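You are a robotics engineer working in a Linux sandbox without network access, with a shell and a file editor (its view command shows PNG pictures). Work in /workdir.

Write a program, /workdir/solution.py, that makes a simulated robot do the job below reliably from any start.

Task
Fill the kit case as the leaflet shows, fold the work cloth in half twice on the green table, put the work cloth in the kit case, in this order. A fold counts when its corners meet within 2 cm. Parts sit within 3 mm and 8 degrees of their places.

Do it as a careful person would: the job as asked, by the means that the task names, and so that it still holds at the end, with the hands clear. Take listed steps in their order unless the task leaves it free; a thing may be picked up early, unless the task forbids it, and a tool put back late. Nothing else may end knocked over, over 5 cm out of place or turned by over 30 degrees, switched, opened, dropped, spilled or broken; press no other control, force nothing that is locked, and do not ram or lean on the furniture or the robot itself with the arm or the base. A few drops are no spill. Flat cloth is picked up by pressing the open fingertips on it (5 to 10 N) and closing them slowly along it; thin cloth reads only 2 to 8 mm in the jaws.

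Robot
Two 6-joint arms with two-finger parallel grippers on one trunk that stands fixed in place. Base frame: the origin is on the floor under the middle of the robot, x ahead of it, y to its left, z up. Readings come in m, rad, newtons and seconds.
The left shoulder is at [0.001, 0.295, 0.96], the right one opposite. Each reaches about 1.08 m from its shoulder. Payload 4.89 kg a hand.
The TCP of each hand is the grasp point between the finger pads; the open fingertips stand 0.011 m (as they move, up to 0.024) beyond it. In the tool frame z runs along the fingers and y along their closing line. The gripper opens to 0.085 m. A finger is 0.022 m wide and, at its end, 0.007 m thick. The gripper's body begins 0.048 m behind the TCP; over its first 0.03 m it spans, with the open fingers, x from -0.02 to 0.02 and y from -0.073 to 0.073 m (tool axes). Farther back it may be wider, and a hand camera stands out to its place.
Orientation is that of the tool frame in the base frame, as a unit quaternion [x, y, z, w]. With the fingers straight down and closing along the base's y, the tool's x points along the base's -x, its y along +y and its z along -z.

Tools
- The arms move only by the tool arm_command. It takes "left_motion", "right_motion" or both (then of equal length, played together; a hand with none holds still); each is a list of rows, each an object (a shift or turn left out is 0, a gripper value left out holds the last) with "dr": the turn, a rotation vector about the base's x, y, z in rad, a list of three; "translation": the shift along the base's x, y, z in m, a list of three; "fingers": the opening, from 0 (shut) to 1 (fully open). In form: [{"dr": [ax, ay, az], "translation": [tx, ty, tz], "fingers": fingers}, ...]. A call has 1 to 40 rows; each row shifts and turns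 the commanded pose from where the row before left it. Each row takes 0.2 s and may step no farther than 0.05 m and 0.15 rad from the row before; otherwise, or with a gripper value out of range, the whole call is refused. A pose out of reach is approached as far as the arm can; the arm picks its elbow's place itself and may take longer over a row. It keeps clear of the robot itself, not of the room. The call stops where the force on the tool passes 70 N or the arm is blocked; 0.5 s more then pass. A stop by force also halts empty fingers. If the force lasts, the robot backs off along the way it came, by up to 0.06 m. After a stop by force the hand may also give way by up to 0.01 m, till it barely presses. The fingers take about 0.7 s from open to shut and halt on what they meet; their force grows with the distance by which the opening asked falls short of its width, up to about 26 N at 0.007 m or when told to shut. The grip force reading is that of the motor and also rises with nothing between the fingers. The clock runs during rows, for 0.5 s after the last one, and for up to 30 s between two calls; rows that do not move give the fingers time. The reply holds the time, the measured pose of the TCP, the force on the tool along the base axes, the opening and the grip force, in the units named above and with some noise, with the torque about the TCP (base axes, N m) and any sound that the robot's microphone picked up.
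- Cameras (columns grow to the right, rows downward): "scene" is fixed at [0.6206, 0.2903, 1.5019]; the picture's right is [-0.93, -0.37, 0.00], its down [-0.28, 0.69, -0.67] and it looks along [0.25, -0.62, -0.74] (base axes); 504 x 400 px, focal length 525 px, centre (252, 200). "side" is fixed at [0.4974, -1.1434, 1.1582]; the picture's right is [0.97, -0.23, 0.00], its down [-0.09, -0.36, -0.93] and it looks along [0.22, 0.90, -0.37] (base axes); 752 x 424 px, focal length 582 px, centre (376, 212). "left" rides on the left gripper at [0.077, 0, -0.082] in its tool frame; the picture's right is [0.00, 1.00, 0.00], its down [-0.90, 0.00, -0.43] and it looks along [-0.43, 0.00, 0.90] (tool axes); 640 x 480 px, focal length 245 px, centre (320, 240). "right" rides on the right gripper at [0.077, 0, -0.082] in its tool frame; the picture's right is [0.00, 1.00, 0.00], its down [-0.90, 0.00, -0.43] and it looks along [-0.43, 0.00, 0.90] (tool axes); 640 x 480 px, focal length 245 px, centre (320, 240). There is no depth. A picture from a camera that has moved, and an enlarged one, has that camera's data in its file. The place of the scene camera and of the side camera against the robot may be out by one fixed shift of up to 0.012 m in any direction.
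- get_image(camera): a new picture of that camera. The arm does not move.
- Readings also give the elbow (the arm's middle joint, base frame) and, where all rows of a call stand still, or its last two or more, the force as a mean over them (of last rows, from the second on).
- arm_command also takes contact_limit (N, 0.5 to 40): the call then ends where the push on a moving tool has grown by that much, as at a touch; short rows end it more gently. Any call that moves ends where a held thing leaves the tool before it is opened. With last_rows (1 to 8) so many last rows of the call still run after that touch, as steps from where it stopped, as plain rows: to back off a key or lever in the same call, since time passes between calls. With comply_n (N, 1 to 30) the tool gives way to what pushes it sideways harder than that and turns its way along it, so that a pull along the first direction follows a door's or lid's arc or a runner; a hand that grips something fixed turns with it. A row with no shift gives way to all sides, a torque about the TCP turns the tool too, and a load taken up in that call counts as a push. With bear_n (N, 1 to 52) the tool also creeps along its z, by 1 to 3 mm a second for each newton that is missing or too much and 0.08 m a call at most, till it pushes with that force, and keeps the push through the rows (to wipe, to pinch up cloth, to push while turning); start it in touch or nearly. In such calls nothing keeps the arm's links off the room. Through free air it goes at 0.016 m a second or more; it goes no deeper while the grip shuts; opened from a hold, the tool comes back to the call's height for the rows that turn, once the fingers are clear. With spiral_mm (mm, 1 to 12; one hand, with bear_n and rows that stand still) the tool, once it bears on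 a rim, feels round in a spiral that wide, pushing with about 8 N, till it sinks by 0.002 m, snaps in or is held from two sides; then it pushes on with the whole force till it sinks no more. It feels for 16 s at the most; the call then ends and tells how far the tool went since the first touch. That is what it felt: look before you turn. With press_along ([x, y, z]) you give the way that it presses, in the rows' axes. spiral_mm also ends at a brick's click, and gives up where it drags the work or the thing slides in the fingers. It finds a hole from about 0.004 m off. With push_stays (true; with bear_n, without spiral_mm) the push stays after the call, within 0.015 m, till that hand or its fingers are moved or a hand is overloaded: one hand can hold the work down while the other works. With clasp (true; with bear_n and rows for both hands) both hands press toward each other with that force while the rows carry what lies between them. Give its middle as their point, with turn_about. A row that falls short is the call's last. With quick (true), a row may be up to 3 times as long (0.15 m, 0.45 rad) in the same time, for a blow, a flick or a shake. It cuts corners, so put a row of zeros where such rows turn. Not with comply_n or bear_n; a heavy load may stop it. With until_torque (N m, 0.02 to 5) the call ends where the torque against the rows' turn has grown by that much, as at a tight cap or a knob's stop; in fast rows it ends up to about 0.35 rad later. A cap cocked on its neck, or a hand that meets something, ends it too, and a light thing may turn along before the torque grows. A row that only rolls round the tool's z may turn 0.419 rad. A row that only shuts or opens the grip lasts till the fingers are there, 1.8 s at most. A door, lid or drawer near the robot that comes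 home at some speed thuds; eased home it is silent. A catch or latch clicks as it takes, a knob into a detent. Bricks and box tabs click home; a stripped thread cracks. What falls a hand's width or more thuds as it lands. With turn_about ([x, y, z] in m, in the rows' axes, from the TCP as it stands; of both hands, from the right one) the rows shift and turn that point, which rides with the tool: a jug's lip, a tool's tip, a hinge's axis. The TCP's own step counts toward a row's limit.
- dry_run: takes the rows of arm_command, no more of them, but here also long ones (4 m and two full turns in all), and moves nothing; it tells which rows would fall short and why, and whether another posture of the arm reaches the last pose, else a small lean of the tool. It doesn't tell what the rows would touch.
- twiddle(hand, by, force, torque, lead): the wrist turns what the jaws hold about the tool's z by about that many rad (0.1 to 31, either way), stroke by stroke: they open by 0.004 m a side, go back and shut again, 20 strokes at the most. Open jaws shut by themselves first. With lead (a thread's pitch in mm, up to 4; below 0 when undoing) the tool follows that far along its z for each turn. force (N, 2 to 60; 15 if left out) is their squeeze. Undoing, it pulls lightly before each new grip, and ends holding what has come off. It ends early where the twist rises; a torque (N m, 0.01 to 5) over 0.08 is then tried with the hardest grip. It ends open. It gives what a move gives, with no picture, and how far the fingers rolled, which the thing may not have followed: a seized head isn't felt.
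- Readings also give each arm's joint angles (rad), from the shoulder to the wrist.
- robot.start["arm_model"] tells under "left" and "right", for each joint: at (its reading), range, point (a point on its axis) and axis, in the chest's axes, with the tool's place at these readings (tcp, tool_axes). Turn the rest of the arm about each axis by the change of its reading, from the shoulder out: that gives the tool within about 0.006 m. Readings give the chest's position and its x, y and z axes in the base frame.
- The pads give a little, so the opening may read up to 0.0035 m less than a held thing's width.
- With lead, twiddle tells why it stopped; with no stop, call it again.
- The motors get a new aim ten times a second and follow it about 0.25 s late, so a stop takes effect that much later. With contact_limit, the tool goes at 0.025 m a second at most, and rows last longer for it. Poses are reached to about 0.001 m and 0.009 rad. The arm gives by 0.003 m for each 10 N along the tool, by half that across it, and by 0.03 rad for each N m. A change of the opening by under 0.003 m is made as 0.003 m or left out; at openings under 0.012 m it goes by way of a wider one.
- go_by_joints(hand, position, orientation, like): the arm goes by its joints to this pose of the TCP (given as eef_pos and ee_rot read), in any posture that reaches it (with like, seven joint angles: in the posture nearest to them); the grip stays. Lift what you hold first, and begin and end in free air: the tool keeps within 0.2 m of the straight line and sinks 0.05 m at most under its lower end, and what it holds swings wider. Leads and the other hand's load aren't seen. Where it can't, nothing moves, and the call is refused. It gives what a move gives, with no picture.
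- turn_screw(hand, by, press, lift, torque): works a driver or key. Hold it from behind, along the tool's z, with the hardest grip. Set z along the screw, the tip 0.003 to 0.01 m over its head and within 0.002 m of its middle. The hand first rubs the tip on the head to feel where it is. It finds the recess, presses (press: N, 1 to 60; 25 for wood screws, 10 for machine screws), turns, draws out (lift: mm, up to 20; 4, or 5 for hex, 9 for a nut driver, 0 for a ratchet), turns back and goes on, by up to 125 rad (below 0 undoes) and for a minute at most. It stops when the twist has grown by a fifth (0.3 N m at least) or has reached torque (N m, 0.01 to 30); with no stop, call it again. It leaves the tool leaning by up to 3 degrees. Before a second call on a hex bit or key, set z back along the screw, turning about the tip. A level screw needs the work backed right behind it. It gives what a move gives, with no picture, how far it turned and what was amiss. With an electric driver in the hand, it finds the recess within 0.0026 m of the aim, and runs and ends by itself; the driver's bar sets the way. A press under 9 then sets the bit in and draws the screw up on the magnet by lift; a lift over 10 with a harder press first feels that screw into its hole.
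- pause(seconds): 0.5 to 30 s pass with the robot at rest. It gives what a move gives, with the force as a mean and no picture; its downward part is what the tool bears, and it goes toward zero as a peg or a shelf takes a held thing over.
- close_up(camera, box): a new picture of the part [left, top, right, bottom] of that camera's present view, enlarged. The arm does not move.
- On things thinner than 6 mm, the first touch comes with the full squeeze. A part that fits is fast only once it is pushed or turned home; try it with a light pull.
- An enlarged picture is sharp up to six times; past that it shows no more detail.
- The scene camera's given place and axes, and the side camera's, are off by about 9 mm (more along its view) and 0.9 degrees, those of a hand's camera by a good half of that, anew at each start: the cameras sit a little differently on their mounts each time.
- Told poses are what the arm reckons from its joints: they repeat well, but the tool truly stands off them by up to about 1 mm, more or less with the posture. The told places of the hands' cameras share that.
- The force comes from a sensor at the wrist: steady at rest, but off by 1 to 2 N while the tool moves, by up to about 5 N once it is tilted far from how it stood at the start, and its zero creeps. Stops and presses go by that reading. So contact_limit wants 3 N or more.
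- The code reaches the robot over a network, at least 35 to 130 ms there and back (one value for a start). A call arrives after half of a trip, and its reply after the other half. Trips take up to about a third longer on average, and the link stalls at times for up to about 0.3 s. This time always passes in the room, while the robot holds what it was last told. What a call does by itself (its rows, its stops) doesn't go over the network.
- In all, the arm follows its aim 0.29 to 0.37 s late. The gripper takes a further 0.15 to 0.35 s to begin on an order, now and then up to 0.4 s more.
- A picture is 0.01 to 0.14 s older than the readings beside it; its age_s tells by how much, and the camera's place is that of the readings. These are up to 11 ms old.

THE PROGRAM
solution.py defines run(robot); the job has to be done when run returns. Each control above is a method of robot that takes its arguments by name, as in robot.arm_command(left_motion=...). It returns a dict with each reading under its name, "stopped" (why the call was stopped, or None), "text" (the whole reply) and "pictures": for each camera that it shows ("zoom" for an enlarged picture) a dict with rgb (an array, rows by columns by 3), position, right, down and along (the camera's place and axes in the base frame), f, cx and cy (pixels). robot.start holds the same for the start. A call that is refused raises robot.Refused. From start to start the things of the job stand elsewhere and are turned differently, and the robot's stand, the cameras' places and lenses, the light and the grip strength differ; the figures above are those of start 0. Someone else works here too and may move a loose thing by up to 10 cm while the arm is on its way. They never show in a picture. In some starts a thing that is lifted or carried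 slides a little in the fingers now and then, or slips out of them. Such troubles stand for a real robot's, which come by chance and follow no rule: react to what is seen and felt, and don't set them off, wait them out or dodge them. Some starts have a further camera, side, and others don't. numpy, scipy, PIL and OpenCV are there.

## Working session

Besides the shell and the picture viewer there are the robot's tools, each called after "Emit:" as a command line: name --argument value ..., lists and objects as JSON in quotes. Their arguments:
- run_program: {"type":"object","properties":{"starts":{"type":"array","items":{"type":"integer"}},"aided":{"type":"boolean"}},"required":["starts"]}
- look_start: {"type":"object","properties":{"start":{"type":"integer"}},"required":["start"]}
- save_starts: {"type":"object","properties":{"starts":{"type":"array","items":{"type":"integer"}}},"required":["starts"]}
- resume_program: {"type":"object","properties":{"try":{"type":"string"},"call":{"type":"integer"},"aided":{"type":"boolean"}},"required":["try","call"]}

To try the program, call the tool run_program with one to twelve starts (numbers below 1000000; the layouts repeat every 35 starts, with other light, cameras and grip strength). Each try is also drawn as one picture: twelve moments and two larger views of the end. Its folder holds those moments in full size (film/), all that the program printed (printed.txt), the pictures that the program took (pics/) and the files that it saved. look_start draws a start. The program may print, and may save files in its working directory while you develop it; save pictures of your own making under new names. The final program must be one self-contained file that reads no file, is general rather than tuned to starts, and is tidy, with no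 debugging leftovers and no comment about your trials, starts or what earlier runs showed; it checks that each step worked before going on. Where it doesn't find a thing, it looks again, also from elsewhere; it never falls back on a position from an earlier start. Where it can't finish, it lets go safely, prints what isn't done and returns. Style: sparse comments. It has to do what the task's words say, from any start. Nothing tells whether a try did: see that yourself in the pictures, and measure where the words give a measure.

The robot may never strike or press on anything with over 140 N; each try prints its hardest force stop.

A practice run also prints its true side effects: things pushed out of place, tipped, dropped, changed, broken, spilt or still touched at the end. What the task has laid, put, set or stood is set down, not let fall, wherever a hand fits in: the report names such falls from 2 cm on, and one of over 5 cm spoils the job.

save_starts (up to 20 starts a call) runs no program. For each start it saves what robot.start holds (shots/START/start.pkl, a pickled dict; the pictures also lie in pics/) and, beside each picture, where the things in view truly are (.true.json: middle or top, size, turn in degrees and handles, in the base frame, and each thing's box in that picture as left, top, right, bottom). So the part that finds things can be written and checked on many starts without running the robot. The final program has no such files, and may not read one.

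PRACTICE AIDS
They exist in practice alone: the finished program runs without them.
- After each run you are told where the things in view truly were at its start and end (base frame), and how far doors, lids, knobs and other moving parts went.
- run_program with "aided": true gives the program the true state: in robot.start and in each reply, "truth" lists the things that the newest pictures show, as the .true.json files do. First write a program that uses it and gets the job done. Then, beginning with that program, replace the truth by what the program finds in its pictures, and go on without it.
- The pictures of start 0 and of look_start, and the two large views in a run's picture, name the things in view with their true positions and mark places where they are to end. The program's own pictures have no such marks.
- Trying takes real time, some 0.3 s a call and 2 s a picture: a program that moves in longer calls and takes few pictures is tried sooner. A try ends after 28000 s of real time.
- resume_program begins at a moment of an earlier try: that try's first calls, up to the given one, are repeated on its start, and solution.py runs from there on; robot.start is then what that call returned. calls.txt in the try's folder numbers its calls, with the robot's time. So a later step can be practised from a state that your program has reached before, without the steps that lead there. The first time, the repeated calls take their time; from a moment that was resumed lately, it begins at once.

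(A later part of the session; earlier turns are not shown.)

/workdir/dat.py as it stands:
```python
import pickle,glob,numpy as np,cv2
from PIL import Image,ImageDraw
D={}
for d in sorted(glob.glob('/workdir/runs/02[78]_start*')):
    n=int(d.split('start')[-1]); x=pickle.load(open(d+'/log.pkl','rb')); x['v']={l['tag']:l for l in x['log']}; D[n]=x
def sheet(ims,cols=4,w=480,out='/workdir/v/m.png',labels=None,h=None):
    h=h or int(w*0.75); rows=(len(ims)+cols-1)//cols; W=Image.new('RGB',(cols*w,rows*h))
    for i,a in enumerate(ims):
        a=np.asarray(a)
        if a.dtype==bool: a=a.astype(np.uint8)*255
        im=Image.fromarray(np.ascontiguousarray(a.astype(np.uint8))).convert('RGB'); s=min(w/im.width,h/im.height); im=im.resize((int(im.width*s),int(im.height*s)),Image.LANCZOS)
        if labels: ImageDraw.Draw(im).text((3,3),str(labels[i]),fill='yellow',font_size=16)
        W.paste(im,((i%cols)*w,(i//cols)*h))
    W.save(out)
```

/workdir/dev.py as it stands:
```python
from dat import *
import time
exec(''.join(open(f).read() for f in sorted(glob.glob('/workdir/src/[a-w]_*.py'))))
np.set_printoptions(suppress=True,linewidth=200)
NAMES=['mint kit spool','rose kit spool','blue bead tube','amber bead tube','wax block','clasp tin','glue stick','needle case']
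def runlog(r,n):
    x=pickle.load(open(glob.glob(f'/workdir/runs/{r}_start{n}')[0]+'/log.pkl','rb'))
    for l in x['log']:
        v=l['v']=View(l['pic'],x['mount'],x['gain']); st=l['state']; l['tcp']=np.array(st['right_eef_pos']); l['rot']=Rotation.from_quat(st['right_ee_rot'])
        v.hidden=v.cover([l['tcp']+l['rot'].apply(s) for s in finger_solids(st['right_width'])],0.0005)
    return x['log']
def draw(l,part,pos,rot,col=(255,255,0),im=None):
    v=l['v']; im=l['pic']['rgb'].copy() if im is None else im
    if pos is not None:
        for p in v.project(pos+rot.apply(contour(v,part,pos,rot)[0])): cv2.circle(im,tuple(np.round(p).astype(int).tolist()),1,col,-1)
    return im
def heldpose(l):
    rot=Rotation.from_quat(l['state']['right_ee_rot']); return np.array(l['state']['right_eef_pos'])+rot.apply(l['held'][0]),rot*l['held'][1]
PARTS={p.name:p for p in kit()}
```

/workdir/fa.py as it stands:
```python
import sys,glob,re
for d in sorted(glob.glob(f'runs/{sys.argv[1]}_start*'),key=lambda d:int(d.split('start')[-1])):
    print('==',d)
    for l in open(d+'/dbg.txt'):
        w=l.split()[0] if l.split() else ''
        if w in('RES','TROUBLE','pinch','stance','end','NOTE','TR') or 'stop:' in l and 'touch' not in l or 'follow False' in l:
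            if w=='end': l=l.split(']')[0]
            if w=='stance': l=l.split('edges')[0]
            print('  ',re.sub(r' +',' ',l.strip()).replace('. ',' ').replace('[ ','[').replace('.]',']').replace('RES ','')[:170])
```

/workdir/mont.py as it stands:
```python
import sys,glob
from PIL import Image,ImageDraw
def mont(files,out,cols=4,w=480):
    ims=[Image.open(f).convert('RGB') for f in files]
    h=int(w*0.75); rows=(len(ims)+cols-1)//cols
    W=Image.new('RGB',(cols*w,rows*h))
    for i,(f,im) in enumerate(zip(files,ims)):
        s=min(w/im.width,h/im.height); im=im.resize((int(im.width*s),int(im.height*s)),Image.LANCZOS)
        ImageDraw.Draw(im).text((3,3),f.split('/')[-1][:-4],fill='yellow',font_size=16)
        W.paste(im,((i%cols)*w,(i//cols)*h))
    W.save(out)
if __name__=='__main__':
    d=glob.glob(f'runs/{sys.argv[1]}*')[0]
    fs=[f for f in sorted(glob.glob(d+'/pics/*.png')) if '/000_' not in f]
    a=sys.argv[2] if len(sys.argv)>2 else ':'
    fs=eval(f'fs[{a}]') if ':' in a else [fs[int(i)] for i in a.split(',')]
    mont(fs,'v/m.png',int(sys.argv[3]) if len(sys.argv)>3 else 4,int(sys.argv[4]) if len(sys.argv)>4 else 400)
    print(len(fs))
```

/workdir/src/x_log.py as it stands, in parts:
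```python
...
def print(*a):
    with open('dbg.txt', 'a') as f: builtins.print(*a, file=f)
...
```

Emit:
run_program --starts '[48,50,51,52,54,56,57,58,59,60,61,62]' --aided true

```text
start 48: the program ran to its end; ended at 474 s after 296 calls; force stops 0; side effects: none; picture: runs/054_start48/film.png
truly, at the start (base frame, m): kit case middle [0.747, -0.139, 0.755], turned -91.0 degrees; amber bead tube middle [0.801, 0.017, 0.772], turned -90.0 degrees; rose kit spool middle [0.737, 0.017, 0.766], turned -90.0 degrees; mint kit spool middle [0.801, 0.083, 0.766], turned -90.0 degrees; blue bead tube middle [0.737, 0.083, 0.772], turned -90.0 degrees; clasp tin middle [0.665, 0.018, 0.759], turned -90.0 degrees; needle case middle [0.859, 0.017, 0.77], turned -90.0 degrees; glue stick middle [0.859, 0.083, 0.775], turned -90.0 degrees; wax block middle [0.665, 0.085, 0.76], turned 0.0 degrees; work cloth middle [0.831, -0.413, 0.741], its own corners [[0.707, -0.268, 0.741], [0.686, -0.528, 0.741], [0.948, -0.552, 0.741], [0.968, -0.292, 0.741]], 100% lying open; green table top [0.9, 0.005, 0.74], turned -90.0 degrees; kit case top [0.811, -0.14, 0.746], turned -91.0 degrees; goods tray middle [0.755, 0.05, 0.746], turned -90.0 degrees; teal t-shirt middle [0.758, 0.367, 0.762], its own corners (two of the hem, then the upper outer ends) [[0.706, 0.36, 0.745], [0.725, 0.368, 0.742], [0.795, 0.309, 0.741], [0.673, 0.445, 0.741]], the middle of its top edge [0.805, 0.411, 0.742], 23% lying open
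truly, at the end (base frame, m): kit case middle [0.747, -0.133, 0.755], turned -91.0 degrees; amber bead tube middle [0.686, -0.06, 0.774], turned -96.0 degrees; rose kit spool middle [0.686, -0.107, 0.768], turned -92.0 degrees; mint kit spool middle [0.685, -0.159, 0.768], turned -91.0 degrees; blue bead tube middle [0.684, -0.204, 0.774], turned -92.0 degrees; clasp tin middle [0.626, -0.063, 0.761], turned -91.0 degrees; needle case middle [0.624, -0.113, 0.772], turned -91.0 degrees; glue stick middle [0.624, -0.149, 0.777], turned -91.0 degrees; wax block middle [0.623, -0.198, 0.762], turned -91.0 degrees; work cloth middle [0.814, -0.129, 0.751], its own corners [[0.748, -0.189, 0.747], [0.75, -0.184, 0.752], [0.749, -0.192, 0.75], [0.754, -0.189, 0.749]], 27% lying open; green table top [0.9, 0.005, 0.74], turned -90.0 degrees; kit case top [0.811, -0.134, 0.746], turned -91.0 degrees; goods tray middle [0.755, 0.05, 0.746], turned -90.0 degrees; kit leaflet middle [1.102, -0.089, 0.873], turned -94.0 degrees; teal t-shirt middle [0.758, 0.367, 0.762], its own corners (two of the hem, then the upper outer ends) [[0.706, 0.36, 0.745], [0.725, 0.368, 0.742], [0.795, 0.309, 0.741], [0.673, 0.445, 0.741]], the middle of its top edge [0.805, 0.411, 0.742], 23% lying open

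start 50: the program ran to its end; ended at 488 s after 300 calls; force stops 0; side effects: none; picture: runs/054_start50/film.png
truly, at the start (base frame, m): kit case middle [0.775, -0.151, 0.755], turned -95.0 degrees; amber bead tube middle [0.835, 0.022, 0.772], turned -88.0 degrees; rose kit spool middle [0.771, 0.02, 0.766], turned -88.0 degrees; mint kit spool middle [0.833, 0.088, 0.766], turned -88.0 degrees; blue bead tube middle [0.769, 0.086, 0.772], turned -88.0 degrees; clasp tin middle [0.699, 0.019, 0.759], turned -88.0 degrees; needle case middle [0.893, 0.024, 0.77], turned -88.0 degrees; glue stick middle [0.891, 0.09, 0.775], turned -88.0 degrees; wax block middle [0.697, 0.086, 0.76], turned 2.0 degrees; work cloth middle [0.766, -0.431, 0.741], its own corners [[0.633, -0.295, 0.741], [0.629, -0.555, 0.741], [0.892, -0.563, 0.741], [0.896, -0.302, 0.741]], 100% lying open; green table top [0.9, 0.005, 0.74], turned -90.0 degrees; kit case top [0.839, -0.157, 0.746], turned -95.0 degrees; goods tray middle [0.788, 0.054, 0.746], turned -88.0 degrees; teal t-shirt middle [0.757, 0.367, 0.762], its own corners (two of the hem, then the upper outer ends) [[0.706, 0.36, 0.745], [0.725, 0.369, 0.742], [0.795, 0.31, 0.741], [0.673, 0.445, 0.741]], the middle of its top edge [0.805, 0.411, 0.742], 23% lying open
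truly, at the end (base frame, m): kit case middle [0.779, -0.148, 0.755], turned -96.0 degrees; amber bead tube middle [0.726, -0.069, 0.774], turned -95.0 degrees; rose kit spool middle [0.721, -0.116, 0.768], turned -96.0 degrees; mint kit spool middle [0.715, -0.167, 0.768], turned -96.0 degrees; blue bead tube middle [0.71, -0.213, 0.774], turned -96.0 degrees; clasp tin middle [0.669, -0.007, 0.767], turned -96.0 degrees; needle case middle [0.659, -0.117, 0.772], turned -97.0 degrees; glue stick middle [0.655, -0.153, 0.777], turned -95.0 degrees; wax block middle [0.65, -0.201, 0.762], turned 84.0 degrees; work cloth middle [0.843, -0.151, 0.751], its own corners [[0.771, -0.203, 0.747], [0.776, -0.204, 0.752], [0.774, -0.208, 0.751], [0.777, -0.204, 0.749]], 27% lying open; green table top [0.9, 0.005, 0.74], turned -90.0 degrees; kit case top [0.843, -0.154, 0.746], turned -96.0 degrees; kit leaflet middle [1.104, -0.084, 0.873], turned -93.0 degrees; goods tray middle [0.788, 0.054, 0.746], turned -88.0 degrees; teal t-shirt middle [0.757, 0.367, 0.762], its own corners (two of the hem, then the upper outer ends) [[0.706, 0.36, 0.745], [0.725, 0.369, 0.742], [0.795, 0.31, 0.741], [0.673, 0.445, 0.741]], the middle of its top edge [0.805, 0.411, 0.742], 23% lying open

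start 51: the program ran to its end; ended at 445 s after 296 calls; force stops 0; side effects: none; picture: runs/054_start51/film.png
truly, at the start (base frame, m): kit case middle [0.824, -0.199, 0.755], turned -93.0 degrees; amber bead tube middle [0.828, -0.036, 0.772], turned -89.0 degrees; rose kit spool middle [0.764, -0.037, 0.766], turned -89.0 degrees; mint kit spool middle [0.828, 0.03, 0.766], turned -89.0 degrees; blue bead tube middle [0.764, 0.029, 0.772], turned -89.0 degrees; clasp tin middle [0.692, -0.036, 0.759], turned -89.0 degrees; needle case middle [0.886, -0.035, 0.77], turned -89.0 degrees; glue stick middle [0.886, 0.031, 0.775], turned -89.0 degrees; wax block middle [0.692, 0.031, 0.76], turned 1.0 degrees; work cloth middle [0.762, -0.482, 0.741], its own corners [[0.62, -0.354, 0.741], [0.632, -0.614, 0.741], [0.894, -0.606, 0.741], [0.883, -0.346, 0.741]], 100% lying open; green table top [0.95, -0.045, 0.74], turned -90.0 degrees; kit case top [0.888, -0.202, 0.746], turned -93.0 degrees; goods tray middle [0.782, -0.004, 0.746], turned -89.0 degrees; calculator middle [0.5, -0.78, 0.81], turned 174.0 degrees; teal t-shirt middle [0.807, 0.317, 0.762], its own corners (two of the hem, then the upper outer ends) [[0.756, 0.31, 0.745], [0.775, 0.319, 0.742], [0.845, 0.26, 0.741], [0.723, 0.395, 0.741]], the middle of its top edge [0.855, 0.361, 0.742], 23% lying open
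truly, at the end (base frame, m): kit case middle [0.826, -0.195, 0.755], turned -93.0 degrees; amber bead tube middle [0.768, -0.12, 0.774], turned -93.0 degrees; rose kit spool middle [0.766, -0.166, 0.768], turned -93.0 degrees; mint kit spool middle [0.763, -0.217, 0.768], turned -93.0 degrees; blue bead tube middle [0.76, -0.263, 0.774], turned -93.0 degrees; clasp tin middle [0.707, -0.121, 0.761], turned -93.0 degrees; needle case middle [0.704, -0.171, 0.772], turned -92.0 degrees; glue stick middle [0.702, -0.206, 0.777], turned -93.0 degrees; wax block middle [0.7, -0.255, 0.762], turned -93.0 degrees; work cloth middle [0.89, -0.198, 0.751], its own corners [[0.82, -0.253, 0.747], [0.823, -0.253, 0.752], [0.824, -0.255, 0.751], [0.828, -0.256, 0.748]], 27% lying open; green table top [0.95, -0.045, 0.74], turned -90.0 degrees; kit case top [0.89, -0.199, 0.746], turned -93.0 degrees; kit leaflet middle [1.127, -0.171, 0.873], turned -88.0 degrees; goods tray middle [0.782, -0.004, 0.746], turned -89.0 degrees

start 52: the program ran to its end; ended at 456 s after 286 calls; force stops 0; side effects: none; picture: runs/054_start52/film.png
truly, at the start (base frame, m): kit case middle [0.781, -0.209, 0.755], turned -89.0 degrees; amber bead tube middle [0.796, -0.036, 0.772], turned -91.0 degrees; rose kit spool middle [0.732, -0.035, 0.766], turned -91.0 degrees; mint kit spool middle [0.797, 0.03, 0.766], turned -91.0 degrees; blue bead tube middle [0.733, 0.031, 0.772], turned -91.0 degrees; clasp tin middle [0.66, -0.033, 0.759], turned -91.0 degrees; needle case middle [0.854, -0.037, 0.77], turned -91.0 degrees; glue stick middle [0.855, 0.029, 0.775], turned -91.0 degrees; wax block middle [0.661, 0.034, 0.76], turned -1.0 degrees; work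 cloth middle [0.833, -0.5, 0.741], its own corners [[0.691, -0.372, 0.741], [0.703, -0.632, 0.741], [0.965, -0.624, 0.741], [0.954, -0.364, 0.741]], 100% lying open; green table top [0.9, -0.045, 0.74], turned -90.0 degrees; kit case top [0.845, -0.207, 0.746], turned -89.0 degrees; goods tray middle [0.75, -0.002, 0.746], turned -91.0 degrees; calculator middle [0.45, -0.78, 0.81], turned 174.0 degrees; teal t-shirt middle [0.757, 0.317, 0.762], its own corners (two of the hem, then the upper outer ends) [[0.706, 0.31, 0.745], [0.725, 0.319, 0.742], [0.795, 0.26, 0.741], [0.673, 0.395, 0.741]], the middle of its top edge [0.805, 0.361, 0.742], 23% lying open; rubber stamp middle [0.48, -0.9, 0.839], turned -172.0 degrees
truly, at the end (base frame, m): kit case middle [0.783, -0.203, 0.755], turned -89.0 degrees; amber bead tube middle [0.721, -0.132, 0.774], turned -89.0 degrees; rose kit spool middle [0.721, -0.178, 0.768], turned -88.0 degrees; mint kit spool middle [0.722, -0.23, 0.768], turned -88.0 degrees; blue bead tube middle [0.722, -0.276, 0.774], turned -89.0 degrees; clasp tin middle [0.66, -0.137, 0.761], turned -89.0 degrees; needle case middle [0.66, -0.186, 0.772], turned -89.0 degrees; glue stick middle [0.661, -0.223, 0.777], turned -90.0 degrees; wax block middle [0.661, -0.271, 0.762], turned -88.0 degrees; work cloth middle [0.846, -0.198, 0.752], its own corners [[0.785, -0.264, 0.747], [0.785, -0.254, 0.752], [0.784, -0.263, 0.75], [0.788, -0.263, 0.749]], 28% lying open; green table top [0.9, -0.045, 0.74], turned -90.0 degrees; kit case top [0.847, -0.202, 0.746], turned -89.0 degrees; kit leaflet middle [1.093, -0.149, 0.873], turned -85.0 degrees; goods tray middle [0.75, -0.002, 0.746], turned -91.0 degrees; teal t-shirt middle [0.757, 0.317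, 0.762], its own corners (two of the hem, then the upper outer ends) [[0.706, 0.31, 0.745], [0.725, 0.319, 0.742], [0.795, 0.26, 0.741], [0.673, 0.395, 0.741]], the middle of its top edge [0.805, 0.361, 0.742], 23% lying open

start 54: the program ran to its end; ended at 371 s after 253 calls; force stops 0; side effects: none; picture: runs/054_start54/film.png
truly, at the start (base frame, m): kit case middle [0.753, -0.299, 0.755], turned -93.0 degrees; amber bead tube middle [0.801, -0.133, 0.772], turned -90.0 degrees; rose kit spool middle [0.737, -0.133, 0.766], turned -90.0 degrees; mint kit spool middle [0.801, -0.067, 0.766], turned -90.0 degrees; blue bead tube middle [0.737, -0.067, 0.772], turned -90.0 degrees; clasp tin middle [0.665, -0.132, 0.759], turned -90.0 degrees; needle case middle [0.859, -0.133, 0.77], turned -90.0 degrees; glue stick middle [0.859, -0.067, 0.775], turned -90.0 degrees; wax block middle [0.665, -0.065, 0.76], turned 0.0 degrees; work cloth middle [0.83, -0.582, 0.741], its own corners [[0.673, -0.473, 0.741], [0.718, -0.73, 0.741], [0.977, -0.687, 0.741], [0.932, -0.431, 0.741]], 100% lying open; green table top [0.9, -0.145, 0.74], turned -90.0 degrees; kit case top [0.817, -0.301, 0.746], turned -93.0 degrees; goods tray middle [0.755, -0.1, 0.746], turned -90.0 degrees; teal t-shirt middle [0.757, 0.217, 0.762], its own corners (two of the hem, then the upper outer ends) [[0.706, 0.21, 0.745], [0.725, 0.219, 0.742], [0.795, 0.16, 0.741], [0.673, 0.295, 0.741]], the middle of its top edge [0.805, 0.261, 0.742], 23% lying open
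truly, at the end (base frame, m): kit case middle [0.762, -0.295, 0.755], turned -93.0 degrees; amber bead tube middle [0.705, -0.219, 0.774], turned -93.0 degrees; rose kit spool middle [0.702, -0.266, 0.768], turned -93.0 degrees; mint kit spool middle [0.699, -0.317, 0.768], turned -93.0 degrees; blue bead tube middle [0.697, -0.363, 0.774], turned -93.0 degrees; clasp tin middle [0.644, -0.221, 0.761], turned -92.0 degrees; needle case middle [0.641, -0.27, 0.772], turned -90.0 degrees; glue stick middle [0.639, -0.306, 0.777], turned -93.0 degrees; wax block middle [0.636, -0.355, 0.762], turned -93.0 degrees; work cloth middle [0.616, -0.531, 0.723], its own corners [[0.564, -0.392, 0.647], [0.557, -0.65, 0.638], [0.721, -0.665, 0.741], [0.731, -0.405, 0.741]], 70% lying open; green table top [0.9, -0.145, 0.74], turned -90.0 degrees; kit case top [0.826, -0.299, 0.746], turned -93.0 degrees; teal t-shirt middle [0.757, 0.217, 0.762], its own corners (two of the hem, then the upper outer ends) [[0.706, 0.21, 0.745], [0.725, 0.219, 0.742], [0.795, 0.16, 0.741], [0.673, 0.295, 0.741]], the middle of its top edge [0.805, 0.261, 0.742], 23% lying open
TROUBLE the cloth could not be slid into place

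start 56: the program ran to its end; ended at 436 s after 292 calls; force stops 0; side effects: none; picture: runs/054_start56/film.png
truly, at the start (base frame, m): kit case middle [0.789, -0.14, 0.755], turned -91.0 degrees; amber bead tube middle [0.801, 0.017, 0.772], turned -90.0 degrees; rose kit spool middle [0.737, 0.017, 0.766], turned -90.0 degrees; mint kit spool middle [0.801, 0.083, 0.766], turned -90.0 degrees; blue bead tube middle [0.737, 0.083, 0.772], turned -90.0 degrees; clasp tin middle [0.665, 0.018, 0.759], turned -90.0 degrees; needle case middle [0.859, 0.017, 0.77], turned -90.0 degrees; glue stick middle [0.859, 0.083, 0.775], turned -90.0 degrees; wax block middle [0.665, 0.085, 0.76], turned 0.0 degrees; work cloth middle [0.798, -0.438, 0.741], its own corners [[0.643, -0.326, 0.741], [0.683, -0.583, 0.741], [0.943, -0.546, 0.741], [0.903, -0.289, 0.741]], 100% lying open; green table top [0.9, 0.005, 0.74], turned -90.0 degrees; kit case top [0.853, -0.141, 0.746], turned -91.0 degrees; calculator middle [0.45, -0.73, 0.81], turned 174.0 degrees
truly, at the end (base frame, m): kit case middle [0.793, -0.139, 0.755], turned -92.0 degrees; amber bead tube middle [0.734, -0.065, 0.774], turned -92.0 degrees; rose kit spool middle [0.733, -0.111, 0.768], turned -92.0 degrees; mint kit spool middle [0.731, -0.163, 0.768], turned -91.0 degrees; blue bead tube middle [0.73, -0.209, 0.774], turned -91.0 degrees; clasp tin middle [0.672, -0.068, 0.761], turned -92.0 degrees; needle case middle [0.671, -0.118, 0.772], turned -90.0 degrees; glue stick middle [0.67, -0.154, 0.777], turned -91.0 degrees; wax block middle [0.669, -0.202, 0.762], turned -91.0 degrees; work cloth middle [0.857, -0.137, 0.751], its own corners [[0.789, -0.195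, 0.747], [0.794, -0.196, 0.752], [0.794, -0.198, 0.751], [0.796, -0.198, 0.748]], 27% lying open; green table top [0.9, 0.005, 0.74], turned -90.0 degrees; kit case top [0.857, -0.14, 0.746], turned -92.0 degrees; kit leaflet middle [1.096, -0.062, 0.873], turned -83.0 degrees; goods tray middle [0.755, 0.05, 0.746], turned -90.0 degrees; teal t-shirt middle [0.757, 0.367, 0.762], its own corners (two of the hem, then the upper outer ends) [[0.706, 0.36, 0.745], [0.725, 0.369, 0.742], [0.795, 0.31, 0.741], [0.673, 0.445, 0.741]], the middle of its top edge [0.805, 0.411, 0.742], 23% lying open

start 57: the program ran to its end; ended at 466 s after 308 calls; force stops 0; side effects: none; picture: runs/054_start57/film.png
truly, at the start (base frame, m): kit case middle [0.765, -0.159, 0.755], turned -87.0 degrees; amber bead tube middle [0.819, 0.011, 0.772], turned -96.0 degrees; rose kit spool middle [0.755, 0.017, 0.766], turned -96.0 degrees; mint kit spool middle [0.826, 0.076, 0.766], turned -96.0 degrees; blue bead tube middle [0.762, 0.083, 0.772], turned -96.0 degrees; clasp tin middle [0.684, 0.025, 0.759], turned -96.0 degrees; needle case middle [0.877, 0.005, 0.77], turned -96.0 degrees; glue stick middle [0.883, 0.07, 0.775], turned -96.0 degrees; wax block middle [0.691, 0.092, 0.76], turned -6.0 degrees; work cloth middle [0.714, -0.411, 0.741], its own corners [[0.575, -0.28, 0.741], [0.583, -0.54, 0.741], [0.845, -0.536, 0.741], [0.838, -0.276, 0.741]], 100% lying open; green table top [0.9, 0.005, 0.74], turned -90.0 degrees; kit case top [0.829, -0.156, 0.746], turned -87.0 degrees; goods tray middle [0.777, 0.048, 0.746], turned -96.0 degrees; teal t-shirt middle [0.758, 0.367, 0.762], its own corners (two of the hem, then the upper outer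 ends) [[0.706, 0.36, 0.745], [0.725, 0.368, 0.742], [0.795, 0.309, 0.741], [0.673, 0.445, 0.741]], the middle of its top edge [0.805, 0.411, 0.742], 23% lying open
truly, at the end (base frame, m): kit case middle [0.768, -0.157, 0.755], turned -88.0 degrees; amber bead tube middle [0.703, -0.087, 0.774], turned -91.0 degrees; rose kit spool middle [0.705, -0.133, 0.768], turned -87.0 degrees; mint kit spool middle [0.707, -0.186, 0.768], turned -87.0 degrees; blue bead tube middle [0.709, -0.23, 0.774], turned -93.0 degrees; clasp tin middle [0.643, -0.093, 0.761], turned -91.0 degrees; needle case middle [0.644, -0.143, 0.772], turned -87.0 degrees; glue stick middle [0.646, -0.179, 0.777], turned -88.0 degrees; wax block middle [0.648, -0.229, 0.762], turned -87.0 degrees; work cloth middle [0.829, -0.152, 0.751], its own corners [[0.767, -0.217, 0.747], [0.771, -0.212, 0.752], [0.77, -0.22, 0.75], [0.771, -0.217, 0.748]], 26% lying open; green table top [0.9, 0.005, 0.74], turned -90.0 degrees; kit case top [0.832, -0.154, 0.746], turned -88.0 degrees; kit leaflet middle [1.091, -0.034, 0.873], turned -84.0 degrees; goods tray middle [0.777, 0.048, 0.746], turned -96.0 degrees; teal t-shirt middle [0.758, 0.367, 0.762], its own corners (two of the hem, then the upper outer ends) [[0.706, 0.36, 0.745], [0.725, 0.368, 0.742], [0.795, 0.309, 0.741], [0.673, 0.445, 0.741]], the middle of its top edge [0.805, 0.411, 0.742], 23% lying open

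start 58: the program ran to its end; ended at 449 s after 294 calls; force stops 0; side effects: none; picture: runs/054_start58/film.png
truly, at the start (base frame, m): kit case middle [0.771, -0.149, 0.755], turned -88.0 degrees; amber bead tube middle [0.795, 0.015, 0.772], turned -89.0 degrees; rose kit spool middle [0.731, 0.014, 0.766], turned -89.0 degrees; mint kit spool middle [0.794, 0.081, 0.766], turned -89.0 degrees; blue bead tube middle [0.73, 0.08, 0.772], turned -89.0 degrees; clasp tin middle [0.659, 0.013, 0.759], turned -89.0 degrees; needle case middle [0.853, 0.017, 0.77], turned -89.0 degrees; glue stick middle [0.852, 0.083, 0.775], turned -89.0 degrees; wax block middle [0.658, 0.08, 0.76], turned 1.0 degrees; work cloth middle [0.8, -0.415, 0.741], its own corners [[0.654, -0.292, 0.741], [0.675, -0.552, 0.741], [0.937, -0.534, 0.741], [0.916, -0.275, 0.741]], 100% lying open; green table top [0.9, 0.005, 0.74], turned -90.0 degrees; kit case top [0.835, -0.147, 0.746], turned -88.0 degrees; goods tray middle [0.749, 0.047, 0.746], turned -89.0 degrees; calculator middle [0.45, -0.73, 0.81], turned 174.0 degrees
truly, at the end (base frame, m): kit case middle [0.769, -0.148, 0.755], turned -88.0 degrees; amber bead tube middle [0.706, -0.077, 0.774], turned -88.0 degrees; rose kit spool middle [0.706, -0.124, 0.768], turned -89.0 degrees; mint kit spool middle [0.708, -0.175, 0.768], turned -88.0 degrees; blue bead tube middle [0.71, -0.221, 0.774], turned -88.0 degrees; clasp tin middle [0.645, -0.083, 0.761], turned -88.0 degrees; needle case middle [0.646, -0.133, 0.772], turned -88.0 degrees; glue stick middle [0.647, -0.169, 0.777], turned -88.0 degrees; wax block middle [0.648, -0.217, 0.762], turned -89.0 degrees; work cloth middle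 [0.835, -0.144, 0.751], its own corners [[0.77, -0.206, 0.747], [0.77, -0.205, 0.752], [0.772, -0.205, 0.751], [0.778, -0.208, 0.749]], 27% lying open; green table top [0.9, 0.005, 0.74], turned -90.0 degrees; kit case top [0.833, -0.146, 0.746], turned -88.0 degrees; kit leaflet middle [1.103, -0.046, 0.873], turned -93.0 degrees; goods tray middle [0.749, 0.047, 0.746], turned -89.0 degrees; teal t-shirt middle [0.757, 0.367, 0.762], its own corners (two of the hem, then the upper outer ends) [[0.706, 0.36, 0.745], [0.725, 0.369, 0.742], [0.795, 0.31, 0.741], [0.673, 0.445, 0.741]], the middle of its top edge [0.805, 0.411, 0.742], 23% lying open

start 59: the program ran to its end; ended at 447 s after 292 calls; force stops 0; side effects: none; picture: runs/054_start59/film.png
truly, at the start (base frame, m): kit case middle [0.745, -0.19, 0.755], turned -92.0 degrees; amber bead tube middle [0.801, -0.033, 0.772], turned -90.0 degrees; rose kit spool middle [0.737, -0.033, 0.766], turned -90.0 degrees; mint kit spool middle [0.801, 0.033, 0.766], turned -90.0 degrees; blue bead tube middle [0.737, 0.033, 0.772], turned -90.0 degrees; clasp tin middle [0.665, -0.032, 0.759], turned -90.0 degrees; needle case middle [0.859, -0.033, 0.77], turned -90.0 degrees; glue stick middle [0.859, 0.033, 0.775], turned -90.0 degrees; wax block middle [0.665, 0.035, 0.76], turned 0.0 degrees; work cloth middle [0.76, -0.512, 0.741], its own corners [[0.627, -0.376, 0.741], [0.623, -0.636, 0.741], [0.886, -0.644, 0.741], [0.89, -0.384, 0.741]], 100% lying open; green table top [0.9, -0.045, 0.74], turned -90.0 degrees; kit case top [0.809, -0.192, 0.746], turned -92.0 degrees; goods tray middle [0.755, 0.0, 0.746], turned -90.0 degrees; teal t-shirt middle [0.757, 0.317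, 0.762], its own corners (two of the hem, then the upper outer ends) [[0.706, 0.31, 0.745], [0.725, 0.319, 0.742], [0.795, 0.26, 0.741], [0.673, 0.395, 0.741]], the middle of its top edge [0.805, 0.361, 0.742], 23% lying open
truly, at the end (base frame, m): kit case middle [0.748, -0.188, 0.755], turned -92.0 degrees; amber bead tube middle [0.689, -0.113, 0.774], turned -92.0 degrees; rose kit spool middle [0.687, -0.16, 0.768], turned -92.0 degrees; mint kit spool middle [0.686, -0.212, 0.768], turned -92.0 degrees; blue bead tube middle [0.684, -0.257, 0.774], turned -91.0 degrees; clasp tin middle [0.628, -0.116, 0.761], turned -92.0 degrees; needle case middle [0.626, -0.165, 0.772], turned -92.0 degrees; glue stick middle [0.625, -0.202, 0.777], turned -92.0 degrees; wax block middle [0.623, -0.25, 0.762], turned -92.0 degrees; work cloth middle [0.814, -0.189, 0.751], its own corners [[0.746, -0.248, 0.747], [0.748, -0.241, 0.752], [0.747, -0.248, 0.751], [0.75, -0.248, 0.749]], 27% lying open; green table top [0.9, -0.045, 0.74], turned -90.0 degrees; kit case top [0.812, -0.19, 0.746], turned -92.0 degrees; kit leaflet middle [1.082, -0.194, 0.873], turned -101.0 degrees; goods tray middle [0.755, 0.0, 0.746], turned -90.0 degrees; teal t-shirt middle [0.757, 0.317, 0.762], its own corners (two of the hem, then the upper outer ends) [[0.706, 0.31, 0.745], [0.725, 0.319, 0.742], [0.795, 0.26, 0.741], [0.673, 0.395, 0.741]], the middle of its top edge [0.805, 0.361, 0.742], 23% lying open

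start 60: the program ran to its end; ended at 478 s after 308 calls; force stops 0; side effects: none; picture: runs/054_start60/film.png
truly, at the start (base frame, m): kit case middle [0.756, -0.147, 0.755], turned -95.0 degrees; amber bead tube middle [0.801, 0.017, 0.772], turned -90.0 degrees; rose kit spool middle [0.737, 0.017, 0.766], turned -90.0 degrees; mint kit spool middle [0.801, 0.083, 0.766], turned -90.0 degrees; blue bead tube middle [0.737, 0.083, 0.772], turned -90.0 degrees; clasp tin middle [0.665, 0.018, 0.759], turned -90.0 degrees; needle case middle [0.859, 0.017, 0.77], turned -90.0 degrees; glue stick middle [0.859, 0.083, 0.775], turned -90.0 degrees; wax block middle [0.665, 0.085, 0.76], turned 0.0 degrees; work cloth middle [0.803, -0.431, 0.741], its own corners [[0.652, -0.314, 0.741], [0.684, -0.573, 0.741], [0.945, -0.544, 0.741], [0.913, -0.286, 0.741]], 100% lying open; green table top [0.9, 0.005, 0.74], turned -90.0 degrees; kit case top [0.82, -0.153, 0.746], turned -95.0 degrees; calculator middle [0.45, -0.73, 0.81], turned 174.0 degrees; goods tray middle [0.755, 0.05, 0.746], turned -90.0 degrees; teal t-shirt middle [0.757, 0.367, 0.762], its own corners (two of the hem, then the upper outer ends) [[0.706, 0.36, 0.745], [0.725, 0.369, 0.742], [0.795, 0.31, 0.741], [0.673, 0.445, 0.741]], the middle of its top edge [0.805, 0.411, 0.742], 23% lying open; rubber stamp middle [0.48, -0.85, 0.839], turned -172.0 degrees
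truly, at the end (base frame, m): kit case middle [0.759, -0.144, 0.755], turned -96.0 degrees; amber bead tube middle [0.706, -0.066, 0.774], turned -96.0 degrees; rose kit spool middle [0.701, -0.112, 0.768], turned -96.0 degrees; mint kit spool middle [0.696, -0.163, 0.768], turned -96.0 degrees; blue bead tube middle [0.69, -0.209, 0.774], turned -96.0 degrees; clasp tin middle [0.645, -0.063, 0.761], turned -95.0 degrees; needle case middle [0.639, -0.112, 0.772], turned -96.0 degrees; glue stick middle [0.635, -0.149, 0.777], turned -95.0 degrees; wax block middle [0.63, -0.197, 0.762], turned -96.0 degrees; work cloth middle [0.822, -0.151, 0.751], its own corners [[0.752, -0.204, 0.747], [0.751, -0.201, 0.752], [0.752, -0.207, 0.75], [0.757, -0.205, 0.749]], 28% lying open; green table top [0.9, 0.005, 0.74], turned -90.0 degrees; kit case top [0.823, -0.151, 0.746], turned -96.0 degrees; kit leaflet middle [1.06, -0.028, 0.873], turned -84.0 degrees; goods tray middle [0.755, 0.05, 0.746], turned -90.0 degrees; teal t-shirt middle [0.757, 0.367, 0.762], its own corners (two of the hem, then the upper outer ends) [[0.706, 0.36, 0.745], [0.725, 0.369, 0.742], [0.795, 0.31, 0.741], [0.673, 0.445, 0.741]], the middle of its top edge [0.805, 0.411, 0.742], 23% lying open

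start 61: the program ran to its end; ended at 491 s after 296 calls; force stops 0; side effects: none; picture: runs/054_start61/film.png
truly, at the start (base frame, m): kit case middle [0.771, -0.155, 0.755], turned -87.0 degrees; amber bead tube middle [0.794, 0.01, 0.772], turned -91.0 degrees; rose kit spool middle [0.73, 0.011, 0.766], turned -91.0 degrees; mint kit spool middle [0.795, 0.076, 0.766], turned -91.0 degrees; blue bead tube middle [0.731, 0.077, 0.772], turned -91.0 degrees; clasp tin middle [0.658, 0.013, 0.759], turned -91.0 degrees; needle case middle [0.852, 0.009, 0.77], turned -91.0 degrees; glue stick middle [0.853, 0.075, 0.775], turned -91.0 degrees; wax block middle [0.659, 0.08, 0.76], turned -1.0 degrees; work cloth middle [0.778, -0.444, 0.741], its own corners [[0.653, -0.299, 0.741], [0.634, -0.559, 0.741], [0.895, -0.582, 0.741], [0.915, -0.323, 0.741]], 100% lying open; green table top [0.9, 0.005, 0.74], turned -90.0 degrees; kit case top [0.835, -0.151, 0.746], turned -87.0 degrees; goods tray middle [0.749, 0.044, 0.746], turned -91.0 degrees; calculator middle [0.45, -0.73, 0.81], turned 174.0 degrees; teal t-shirt middle [0.757, 0.367, 0.762], its own corners (two of the hem, then the upper outer ends) [[0.706, 0.36, 0.745], [0.725, 0.369, 0.742], [0.795, 0.31, 0.741], [0.673, 0.445, 0.741]], the middle of its top edge [0.805, 0.411, 0.742], 23% lying open
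truly, at the end (base frame, m): kit case middle [0.773, -0.148, 0.755], turned -88.0 degrees; amber bead tube middle [0.709, -0.077, 0.774], turned -89.0 degrees; rose kit spool middle [0.711, -0.124, 0.768], turned -89.0 degrees; mint kit spool middle [0.712, -0.176, 0.768], turned -88.0 degrees; blue bead tube middle [0.713, -0.221, 0.774], turned -89.0 degrees; clasp tin middle [0.649, -0.083, 0.761], turned -89.0 degrees; needle case middle [0.65, -0.133, 0.772], turned -88.0 degrees; glue stick middle [0.651, -0.169, 0.777], turned -88.0 degrees; wax block middle [0.651, -0.219, 0.762], turned -89.0 degrees; work cloth middle [0.838, -0.146, 0.751], its own corners [[0.776, -0.211, 0.747], [0.775, -0.206, 0.752], [0.776, -0.207, 0.75], [0.784, -0.212, 0.749]], 26% lying open; green table top [0.9, 0.005, 0.74], turned -90.0 degrees; kit case top [0.837, -0.146, 0.746], turned -88.0 degrees; kit leaflet middle [1.08, -0.179, 0.873], turned -83.0 degrees; goods tray middle [0.749, 0.044, 0.746], turned -91.0 degrees; teal t-shirt middle [0.757, 0.367, 0.762], its own corners (two of the hem, then the upper outer ends) [[0.706, 0.36, 0.745], [0.725, 0.369, 0.742], [0.795, 0.31, 0.741], [0.673, 0.445, 0.741]], the middle of its top edge [0.805, 0.411, 0.742], 23% lying open

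start 62: the program ran to its end; ended at 424 s after 286 calls; force stops 0; side effects: none; picture: runs/054_start62/film.png
truly, at the start (base frame, m): kit case middle [0.773, -0.192, 0.755], turned -88.0 degrees; amber bead tube middle [0.801, -0.033, 0.772], turned -90.0 degrees; rose kit spool middle [0.737, -0.033, 0.766], turned -90.0 degrees; mint kit spool middle [0.801, 0.033, 0.766], turned -90.0 degrees; blue bead tube middle [0.737, 0.033, 0.772], turned -90.0 degrees; clasp tin middle [0.665, -0.032, 0.759], turned -90.0 degrees; needle case middle [0.859, -0.033, 0.77], turned -90.0 degrees; glue stick middle [0.859, 0.033, 0.775], turned -90.0 degrees; wax block middle [0.665, 0.035, 0.76], turned 0.0 degrees; work cloth middle [0.792, -0.481, 0.741], its own corners [[0.689, -0.32, 0.741], [0.633, -0.574, 0.741], [0.888, -0.634, 0.741], [0.945, -0.38, 0.741]], 100% lying open; green table top [0.9, -0.045, 0.74], turned -90.0 degrees; kit case top [0.836, -0.189, 0.746], turned -88.0 degrees; goods tray middle [0.755, 0.0, 0.746], turned -90.0 degrees; calculator middle [0.45, -0.78, 0.81], turned 174.0 degrees; teal t-shirt middle [0.757, 0.317, 0.762], its own corners (two of the hem, then the upper outer ends) [[0.706, 0.31, 0.745], [0.725, 0.319, 0.742], [0.795, 0.26, 0.741], [0.673, 0.395, 0.741]], the middle of its top edge [0.805, 0.361, 0.742], 23% lying open
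truly, at the end (base frame, m): kit case middle [0.775, -0.189, 0.755], turned -88.0 degrees; amber bead tube middle [0.711, -0.119, 0.774], turned -86.0 degrees; rose kit spool middle [0.713, -0.166, 0.768], turned -88.0 degrees; mint kit spool middle [0.715, -0.217, 0.768], turned -87.0 degrees; blue bead tube middle [0.717, -0.263, 0.774], turned -87.0 degrees; clasp tin middle [0.65, -0.127, 0.761], turned -87.0 degrees; needle case middle [0.652, -0.176, 0.772], turned -87.0 degrees; glue stick middle [0.653, -0.213, 0.777], turned -88.0 degrees; wax block middle [0.655, -0.261, 0.762], turned -87.0 degrees; work cloth middle [0.84, -0.182, 0.753], its own corners [[0.781, -0.248, 0.747], [0.779, -0.243, 0.752], [0.781, -0.246, 0.751], [0.787, -0.249, 0.748]], 27% lying open; green table top [0.9, -0.045, 0.74], turned -90.0 degrees; kit case top [0.839, -0.186, 0.746], turned -88.0 degrees; kit leaflet middle [1.091, -0.107, 0.873], turned -97.0 degrees; goods tray middle [0.755, 0.0, 0.746], turned -90.0 degrees; teal t-shirt middle [0.757, 0.317, 0.762], its own corners (two of the hem, then the upper outer ends) [[0.706, 0.31, 0.745], [0.725, 0.319, 0.742], [0.795, 0.26, 0.741], [0.673, 0.395, 0.741]], the middle of its top edge [0.805, 0.361, 0.742], 23% lying open
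```

```bash
cd /workdir; sed -n '/^clasp/,/^first_fold/p' runs/054_start50/dbg.txt | cut -c1-200; echo; sed -n '/^first_fold/,$p' runs/054_start54/dbg.txt | cut -c1-200
```

```text
clasp tin [138]
   spot 0.03 True [1.1 0.6 0. ] tilt 0
   confirm True [1.3 0.7 0. ] tilt 0 share 0.86
  pick True w 42.0 [-0.3  0.  37.7] [92.  0.  0.] 90
   case True [ 3.9 29.7] 0.05
   case True [ -3.  -29.9] 0.08
   case True [ 3.7 31.6] -0.32
   case True [ 1.8 27.7] 0.47
   held 0.69 [1.2 0.5 0.1] tilt 0 w 42.0
   [165] stop: touch [ 0.6 -0.3  1.3] 
   [167] stop: None [-1.1  1.2  5.6] ['the right tool went since the first touch: [0.0028, 0.0003, 0.0]']
   seat True [3.  0.7 5.9] [-1.1  1.2  5.6] calls 6
   case True [ -5.6 -59.6] -0.25
   sits True [-0.2 -1.2  0. ] 0.64 [ -7.6 -59.7  -6. ] tilt 0
  place True
glue stick [171]
   spot 0.03 True [-0.4  0.1  0. ] tilt 0
   confirm True [-0.5  0.2  0. ] tilt 0 share 0.61
  pick True w 16.0 [ 9.2  0.  47.6] [47.  0. 21.] 45
   case True [-0.5 -0.2] -0.02
   held 0.43 [-0.4 -0.5 -0.1] tilt 0 w 16.0
   [189] stop: touch [-0.9 -0.8  0.1] 
   [191] stop: stopped in row 4 (right hand): it sank and bears again, or is held from two sides; the commanded pose is now the measured one [-1.9 -1.   0.4] ['the right tool went since the first touc
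   seat True [-1.1 -1.6  0.2] [-1.9 -1.   0.4] calls 6
   case True [-0.2 -0.3] -0.26
   sits True [-0.8 -1.   0. ] 0.53 [0.6 1.4 0. ] tilt 0
  place True
needle case [195]
   spot 0.03 True [-0.2  1.7  0. ] tilt 0
   confirm True [-0.1  1.2  0. ] tilt 0 share 0.75
  pick True w 16.0 [ 6.8 -0.  48.9] [ 2.  0. 15.] 0
   case True [0.2 0.2] 0.09
   held 0.33 [0.  0.3 0. ] tilt 1 w 16.0
   [213] stop: touch [-0.8 -0.7 -0.7] 
   [215] stop: None [-3.2  1.8  5. ] ['the right tool went since the first touch: [0.0026, 0.0002, 0.0]']
   seat True [ 2.4 -0.1 -0.1] [-3.2  1.8  5. ] calls 6
   case True [3.4 0.4] 0.05
   sits True [0.2 0.3 0. ] 0.57 [0.6 0.7 0. ] tilt 0
  place True
inspect [219]
   case True [0.3 1.1] -0.53
   sits True [ 0.4 -0.9  0. ] 0.74 [1.3 2.1 0. ] tilt 0
   sits True [-0.1 -1.4  0. ] 0.58 [0.6 2.8 0. ] tilt 0
   sits True [-0.6 -0.2  0. ] 0.64 [1.6 2.3 0. ] tilt 0
   sits True [-1.1 -1.   0. ] 0.58 [0.3 1.5 0. ] tilt 0
   sits True [ 0.2 -0.6  0. ] 0.56 [1.4 1.5 0. ] tilt 0
   sits True [0.9 1.  0. ] 0.35 [ -3.8 -58.2  -6. ] tilt 0
   sits True [-1.1 -0.7  0. ] 0.65 [1.4 2.3 0. ] tilt 0
   sits True [ 0.3 -0.4  0. ] 0.43 [1.1 2.1 0. ] tilt 0
  inspect True
   case True [-0.7 -0.9] 0.16
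   see [228] [ 0.763 -0.427] -1.3 size [259.1 256. ] area 657 True pred [0. 0.] 0.1
   truth pairs [260, 261, 263, 263, 368, 373] [[-133, 129, 1], [-131, -131, 1], [132, -133, 1], [130, 128, 1]]
first_fold [228]

first_fold [217]
   stance [ 0.603 -0.53 ] -3 lean 35 0 0.107 edges [ 0.57  -0.747]
   [221] stop: touch [-0.3 -0.4  2.6] 
   see [226] [ 0.652 -0.532] 0.4 size [163. 258.] area 427 False pred [48.5 -2.5] 3.5
   truth pairs [198, 200, 257, 261, 322, 331] [[-96, 135, -89], [-93, -122, -90], [83, -129, 1], [83, 132, 1]]
   follow True [ 0.603 -0.53 ] -0.2
   truth pairs [198, 200, 257, 261, 322, 331] [[-49, 132, -89], [-44, -125, -90], [132, -130, 1], [130, 131, 1]]
   [230] stop: touch [ 0.8 -0.1  2.7] 
   see [235] [ 0.649 -0.534] -0.7 size [157. 258.] area 411 False pred [45.5 -4. ] 2.4
   truth pairs [191, 195, 259, 261, 321, 327] [[-85, 138, -93], [-90, -121, -98], [78, -129, 1], [81, 132, 1]]
   follow True [ 0.597 -0.53 ] -1.9
   truth pairs [191, 195, 259, 261, 321, 327] [[-37, 134, -93], [-36, -125, -98], [132, -130, 1], [129, 131, 1]]
   [239] stop: touch [ 0.3 -1.   2.2] 
   see [244] [ 0.648 -0.534] -0.9 size [156.  258.5] area 409 False pred [45.  -4.2] 2.2
   truth pairs [192, 195, 259, 261, 320, 328] [[-86, 139, -93], [-89, -120, -99], [78, -130, 1], [81, 131, 1]]
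   follow True [ 0.597 -0.531] -2.1
   truth pairs [192, 195, 259, 261, 320, 328] [[-38, 135, -93], [-35, -124, -99], [132, -130, 1], [130, 131, 1]]
   [248] stop: touch [ 0.2 -0.4  1.4] 
   see [253] [ 0.648 -0.533] -1.5 size [155.6 259. ] area 407 False pred [44.7 -3.5] 1.7
   truth pairs [192, 194, 258, 260, 318, 329] [[-88, 139, -93], [-88, -119, -102], [76, -130, 1], [80, 130, 1]]
   follow True [ 0.596 -0.529] -2.9
   truth pairs [192, 194, 258, 260, 318, 329] [[-39, 135, -93], [-33, -123, -102], [132, -129, 1], [129, 131, 1]]
TROUBLE the cloth could not be slid into place
RES end max 329.0 centre [-198. -242.] z -23.0 [ -99. -108.   -5.   -5.]
```

```bash
cd /workdir; python3 fa.py 054 | grep -v "NOTE\|stance"
```

```text
== runs/054_start48
   pinch [243] True [(2.0, 6.9, 6.2), (2.0, 7.5, 1.4)]
   fold1 L [-5 -1] R [1 -1] mid [-1 -1] size [258 128] 327
   pinch scoop [265] True 2.4 [-1.6 -1 -0.5]
   fold2 [4 0] max 8.0 mid [4 -64] moved [-3 -0] size [129 128] 170
   pinch scoop [286] True 4.1 [-1.3 0.2 5.7]
   bay True [6 3.3] [133.2 126.3]
   end max 8.0 centre [4 5] z 5.0 [1 6 4 3]
== runs/054_start50
   pinch [247] True [(2.1, 7.7, 5.9), (2.1, 7.0, 1.1)]
   fold1 L [-4 -1] R [0 0] mid [-2 -0] size [258 128] 326
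   pinch scoop [269] True 2.3 [0.6 -0.7 0.6]
   fold2 [6 2] max 9.0 mid [1 -63] moved [-0 0] size [122 131] 164
   pinch scoop [290] True 5.3 [0.1 0 1.9]
   bay True [2.2 0.7] [129.8 124.8]
   end max 7.0 centre [1 2] z 5.0 [1 6 5 3]
== runs/054_start51
   pinch [234] True [(1.9, 7.4, 5.5), (1.9, 8.0, 0.8)]
   fold1 L [-7 1] R [1 1] mid [21 3] size [259 113] 293
   pinch scoop [265] True 2.2 [-1.5 1.4 3.6]
   fold2 [-0 2] max 7.0 mid [7 -65] moved [-1 -0] size [122 130] 163
   pinch scoop [286] True 4.1 [-1.7 2.7 6.5]
   bay True [2.8 -1.1] [132.7 120.3]
   end max 9.0 centre [1 3] z 5.0 [1 6 5 2]
== runs/054_start52
   pinch [233] True [(1.9, 6.5, 7.6), (1.9, 8.0, 1.4)]
   fold1 L [-2 -1] R [1 -1] mid [-0 -1] size [261 127] 328
   pinch scoop [255] True 2.4 [-0.6 -0.2 -1.3]
   fold2 [0 0] max 7.0 mid [2 -65] moved [-0 0] size [127 130] 167
   pinch scoop [276] True 5.6 [-0.7 0.3 1.3]
   bay True [1.8 2.7] [133.5 123.7]
   end max 11.0 centre [1 3] z 6.0 [1 6 4 3]
== runs/054_start54
   TROUBLE the cloth could not be slid into place
   end max 329.0 centre [-198 -242] z -23.0 [-99 -108 -5 -5]
== runs/054_start56
   pinch [239] True [(2.0, 6.9, 6.5), (2.0, 5.2, 1.3)]
   fold1 L [-4 -1] R [0 1] mid [-0 1] size [258 128] 327
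   pinch scoop [261] True 2.3 [1.1 0 0.4]
   fold2 [1 1] max 6.0 mid [5 -64] moved [-1 -0] size [124 129] 165
   pinch scoop [282] True 4.3 [0.7 1 4.2]
   bay True [1.5 1 ] [133.5 120.6]
   end max 8.0 centre [1 4] z 5.0 [1 6 5 2]
== runs/054_start57
   [145] stop: stopped in row 5 (right hand): the held thing left the tool; the commanded pose is now the measured one [0.1 -0.5 -0.5]
   pinch [246] True [(2.1, 7.7, 6.2), (2.1, 7.8, 1.3)]
   fold1 L [-5 -1] R [2 -1] mid [-1 1] size [258 129] 328
   pinch scoop [268] True 2.3 [-0.3 -0.1 1.5]
   fold2 [2 3] max 8.0 mid [4 -64] moved [-1 0] size [128 130] 168
   pinch scoop [298] True 4.4 [-0.8 0.7 6.8]
   bay True [0.8 1.2] [132.6 126 ]
   end max 8.0 centre [-2 3] z 5.0 [1 6 4 2]
== runs/054_start58
   pinch [232] True [(2.0, 6.8, 5.5), (2.0, 8.1, 1.1)]
   fold1 L [-8 0] R [0 1] mid [0 2] size [256 128] 326
   pinch scoop [254] True 2.4 [0.4 1.8 1.2]
   fold2 [-0 -1] max 8.0 mid [6 -64] moved [-1 0] size [124 129] 165
   pinch scoop [284] True 4.1 [0.4 2.5 5.5]
   bay True [5 -0.6] [133 122.9]
   end max 9.0 centre [4 3] z 5.0 [1 6 5 3]
== runs/054_start59
   pinch [239] True [(2.1, 6.9, 7.2), (2.1, 6.4, 1.7)]
   fold1 L [-4 -0] R [1 1] mid [-1 1] size [258 130] 327
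   pinch scoop [261] True 2.3 [-0.1 -0.4 0.5]
   fold2 [2 -1] max 7.0 mid [5 -64] moved [-3 1] size [128 129] 169
   pinch scoop [282] True 4.4 [-0.4 1.1 4.6]
   bay True [4.8 -0.9] [133.9 123.9]
   end max 9.0 centre [3 1] z 5.0 [1 6 5 3]
== runs/054_start60
   pinch [246] True [(1.9, 6.9, 5.0), (1.9, 6.8, 1.3)]
   fold1 L [-5 0] R [2 -0] mid [1 0] size [257 128] 326
   pinch scoop [268] True 2.6 [-2.8 -0.5 0.5]
   fold2 [2 -2] max 6.0 mid [5 -66] moved [-2 -0] size [122 130] 166
   pinch scoop [298] True 3.8 [-2 -0.1 2.4]
   bay True [1.6 -2.6] [129.3 124.8]
   end max 8.0 centre [2 1] z 5.0 [1 6 4 3]
== runs/054_start61
   pinch [243] True [(1.9, 7.1, 4.2), (1.9, 6.3, 1.1)]
   fold1 L [-8 1] R [2 2] mid [1 -0] size [258 128] 327
   pinch scoop [265] True 2.6 [-2.2 0.1 -1.2]
   fold2 [2 -2] max 8.0 mid [5 -65] moved [-2 0] size [125 129] 168
   pinch scoop [286] True 5.8 [-2.3 0.3 -1.2]
   bay True [3.7 -2.8] [130.5 121.4]
   end max 11.0 centre [4 0] z 5.0 [1 6 4 3]
== runs/054_start62
   pinch [233] True [(2.0, 5.7, 6.2), (2.0, 6.3, 1.7)]
   fold1 L [-6 -1] R [0 0] mid [0 1] size [257 129] 327
   pinch scoop [255] True 2.4 [-1.3 0.8 1.4]
   fold2 [-3 -2] max 8.0 mid [6 -64] moved [-1 -0] size [122 129] 165
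   pinch scoop [276] True 4.1 [-1.2 1.4 7.9]
   bay True [3.3 1.4] [126.5 124 ]
   end max 11.0 centre [3 5] z 7.0 [1 6 5 2]
```

```bash
cd /workdir; cat > t25.py <<'E'
from dev import *
from mont import mont
from PIL import Image
L=runlog('054',50)
fs=[]
for l in L:
    if l['tag']=='place clasp tin' or l['tag']=='inspect':
        f=f"v/p{l['n']}.png"; Image.fromarray(l['pic']['rgb']).save(f); fs.append(f); print(l['n'],l['tag'],l['case'])
mont(fs[:7]+fs[-2:-1],'v/m.png',4,480)
E
python3 t25.py
```

```text
149 place clasp tin (array([ 0.77626293, -0.14668836]), np.float64(-0.09914096501084685))
152 place clasp tin (array([ 0.78016522, -0.11693006]), np.float64(-0.09827033274251301))
155 place clasp tin (array([ 0.7771508 , -0.14669987]), np.float64(-0.09687504348015842))
158 place clasp tin (array([ 0.7808044 , -0.11562037]), np.float64(-0.1024185587603772))
161 place clasp tin (array([ 0.78266122, -0.08717851]), np.float64(-0.0942936417661796))
171 place clasp tin (array([ 0.78282067, -0.08624254]), np.float64(-0.09257577980101592))
222 inspect (array([ 0.78038325, -0.14574373]), np.float64(-0.09352193622705628))
225 inspect (array([ 0.7806237 , -0.14543137]), np.float64(-0.10273194132062381))
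228 inspect (array([ 0.77996533, -0.14607085]), np.float64(-0.10000367060774622))
```

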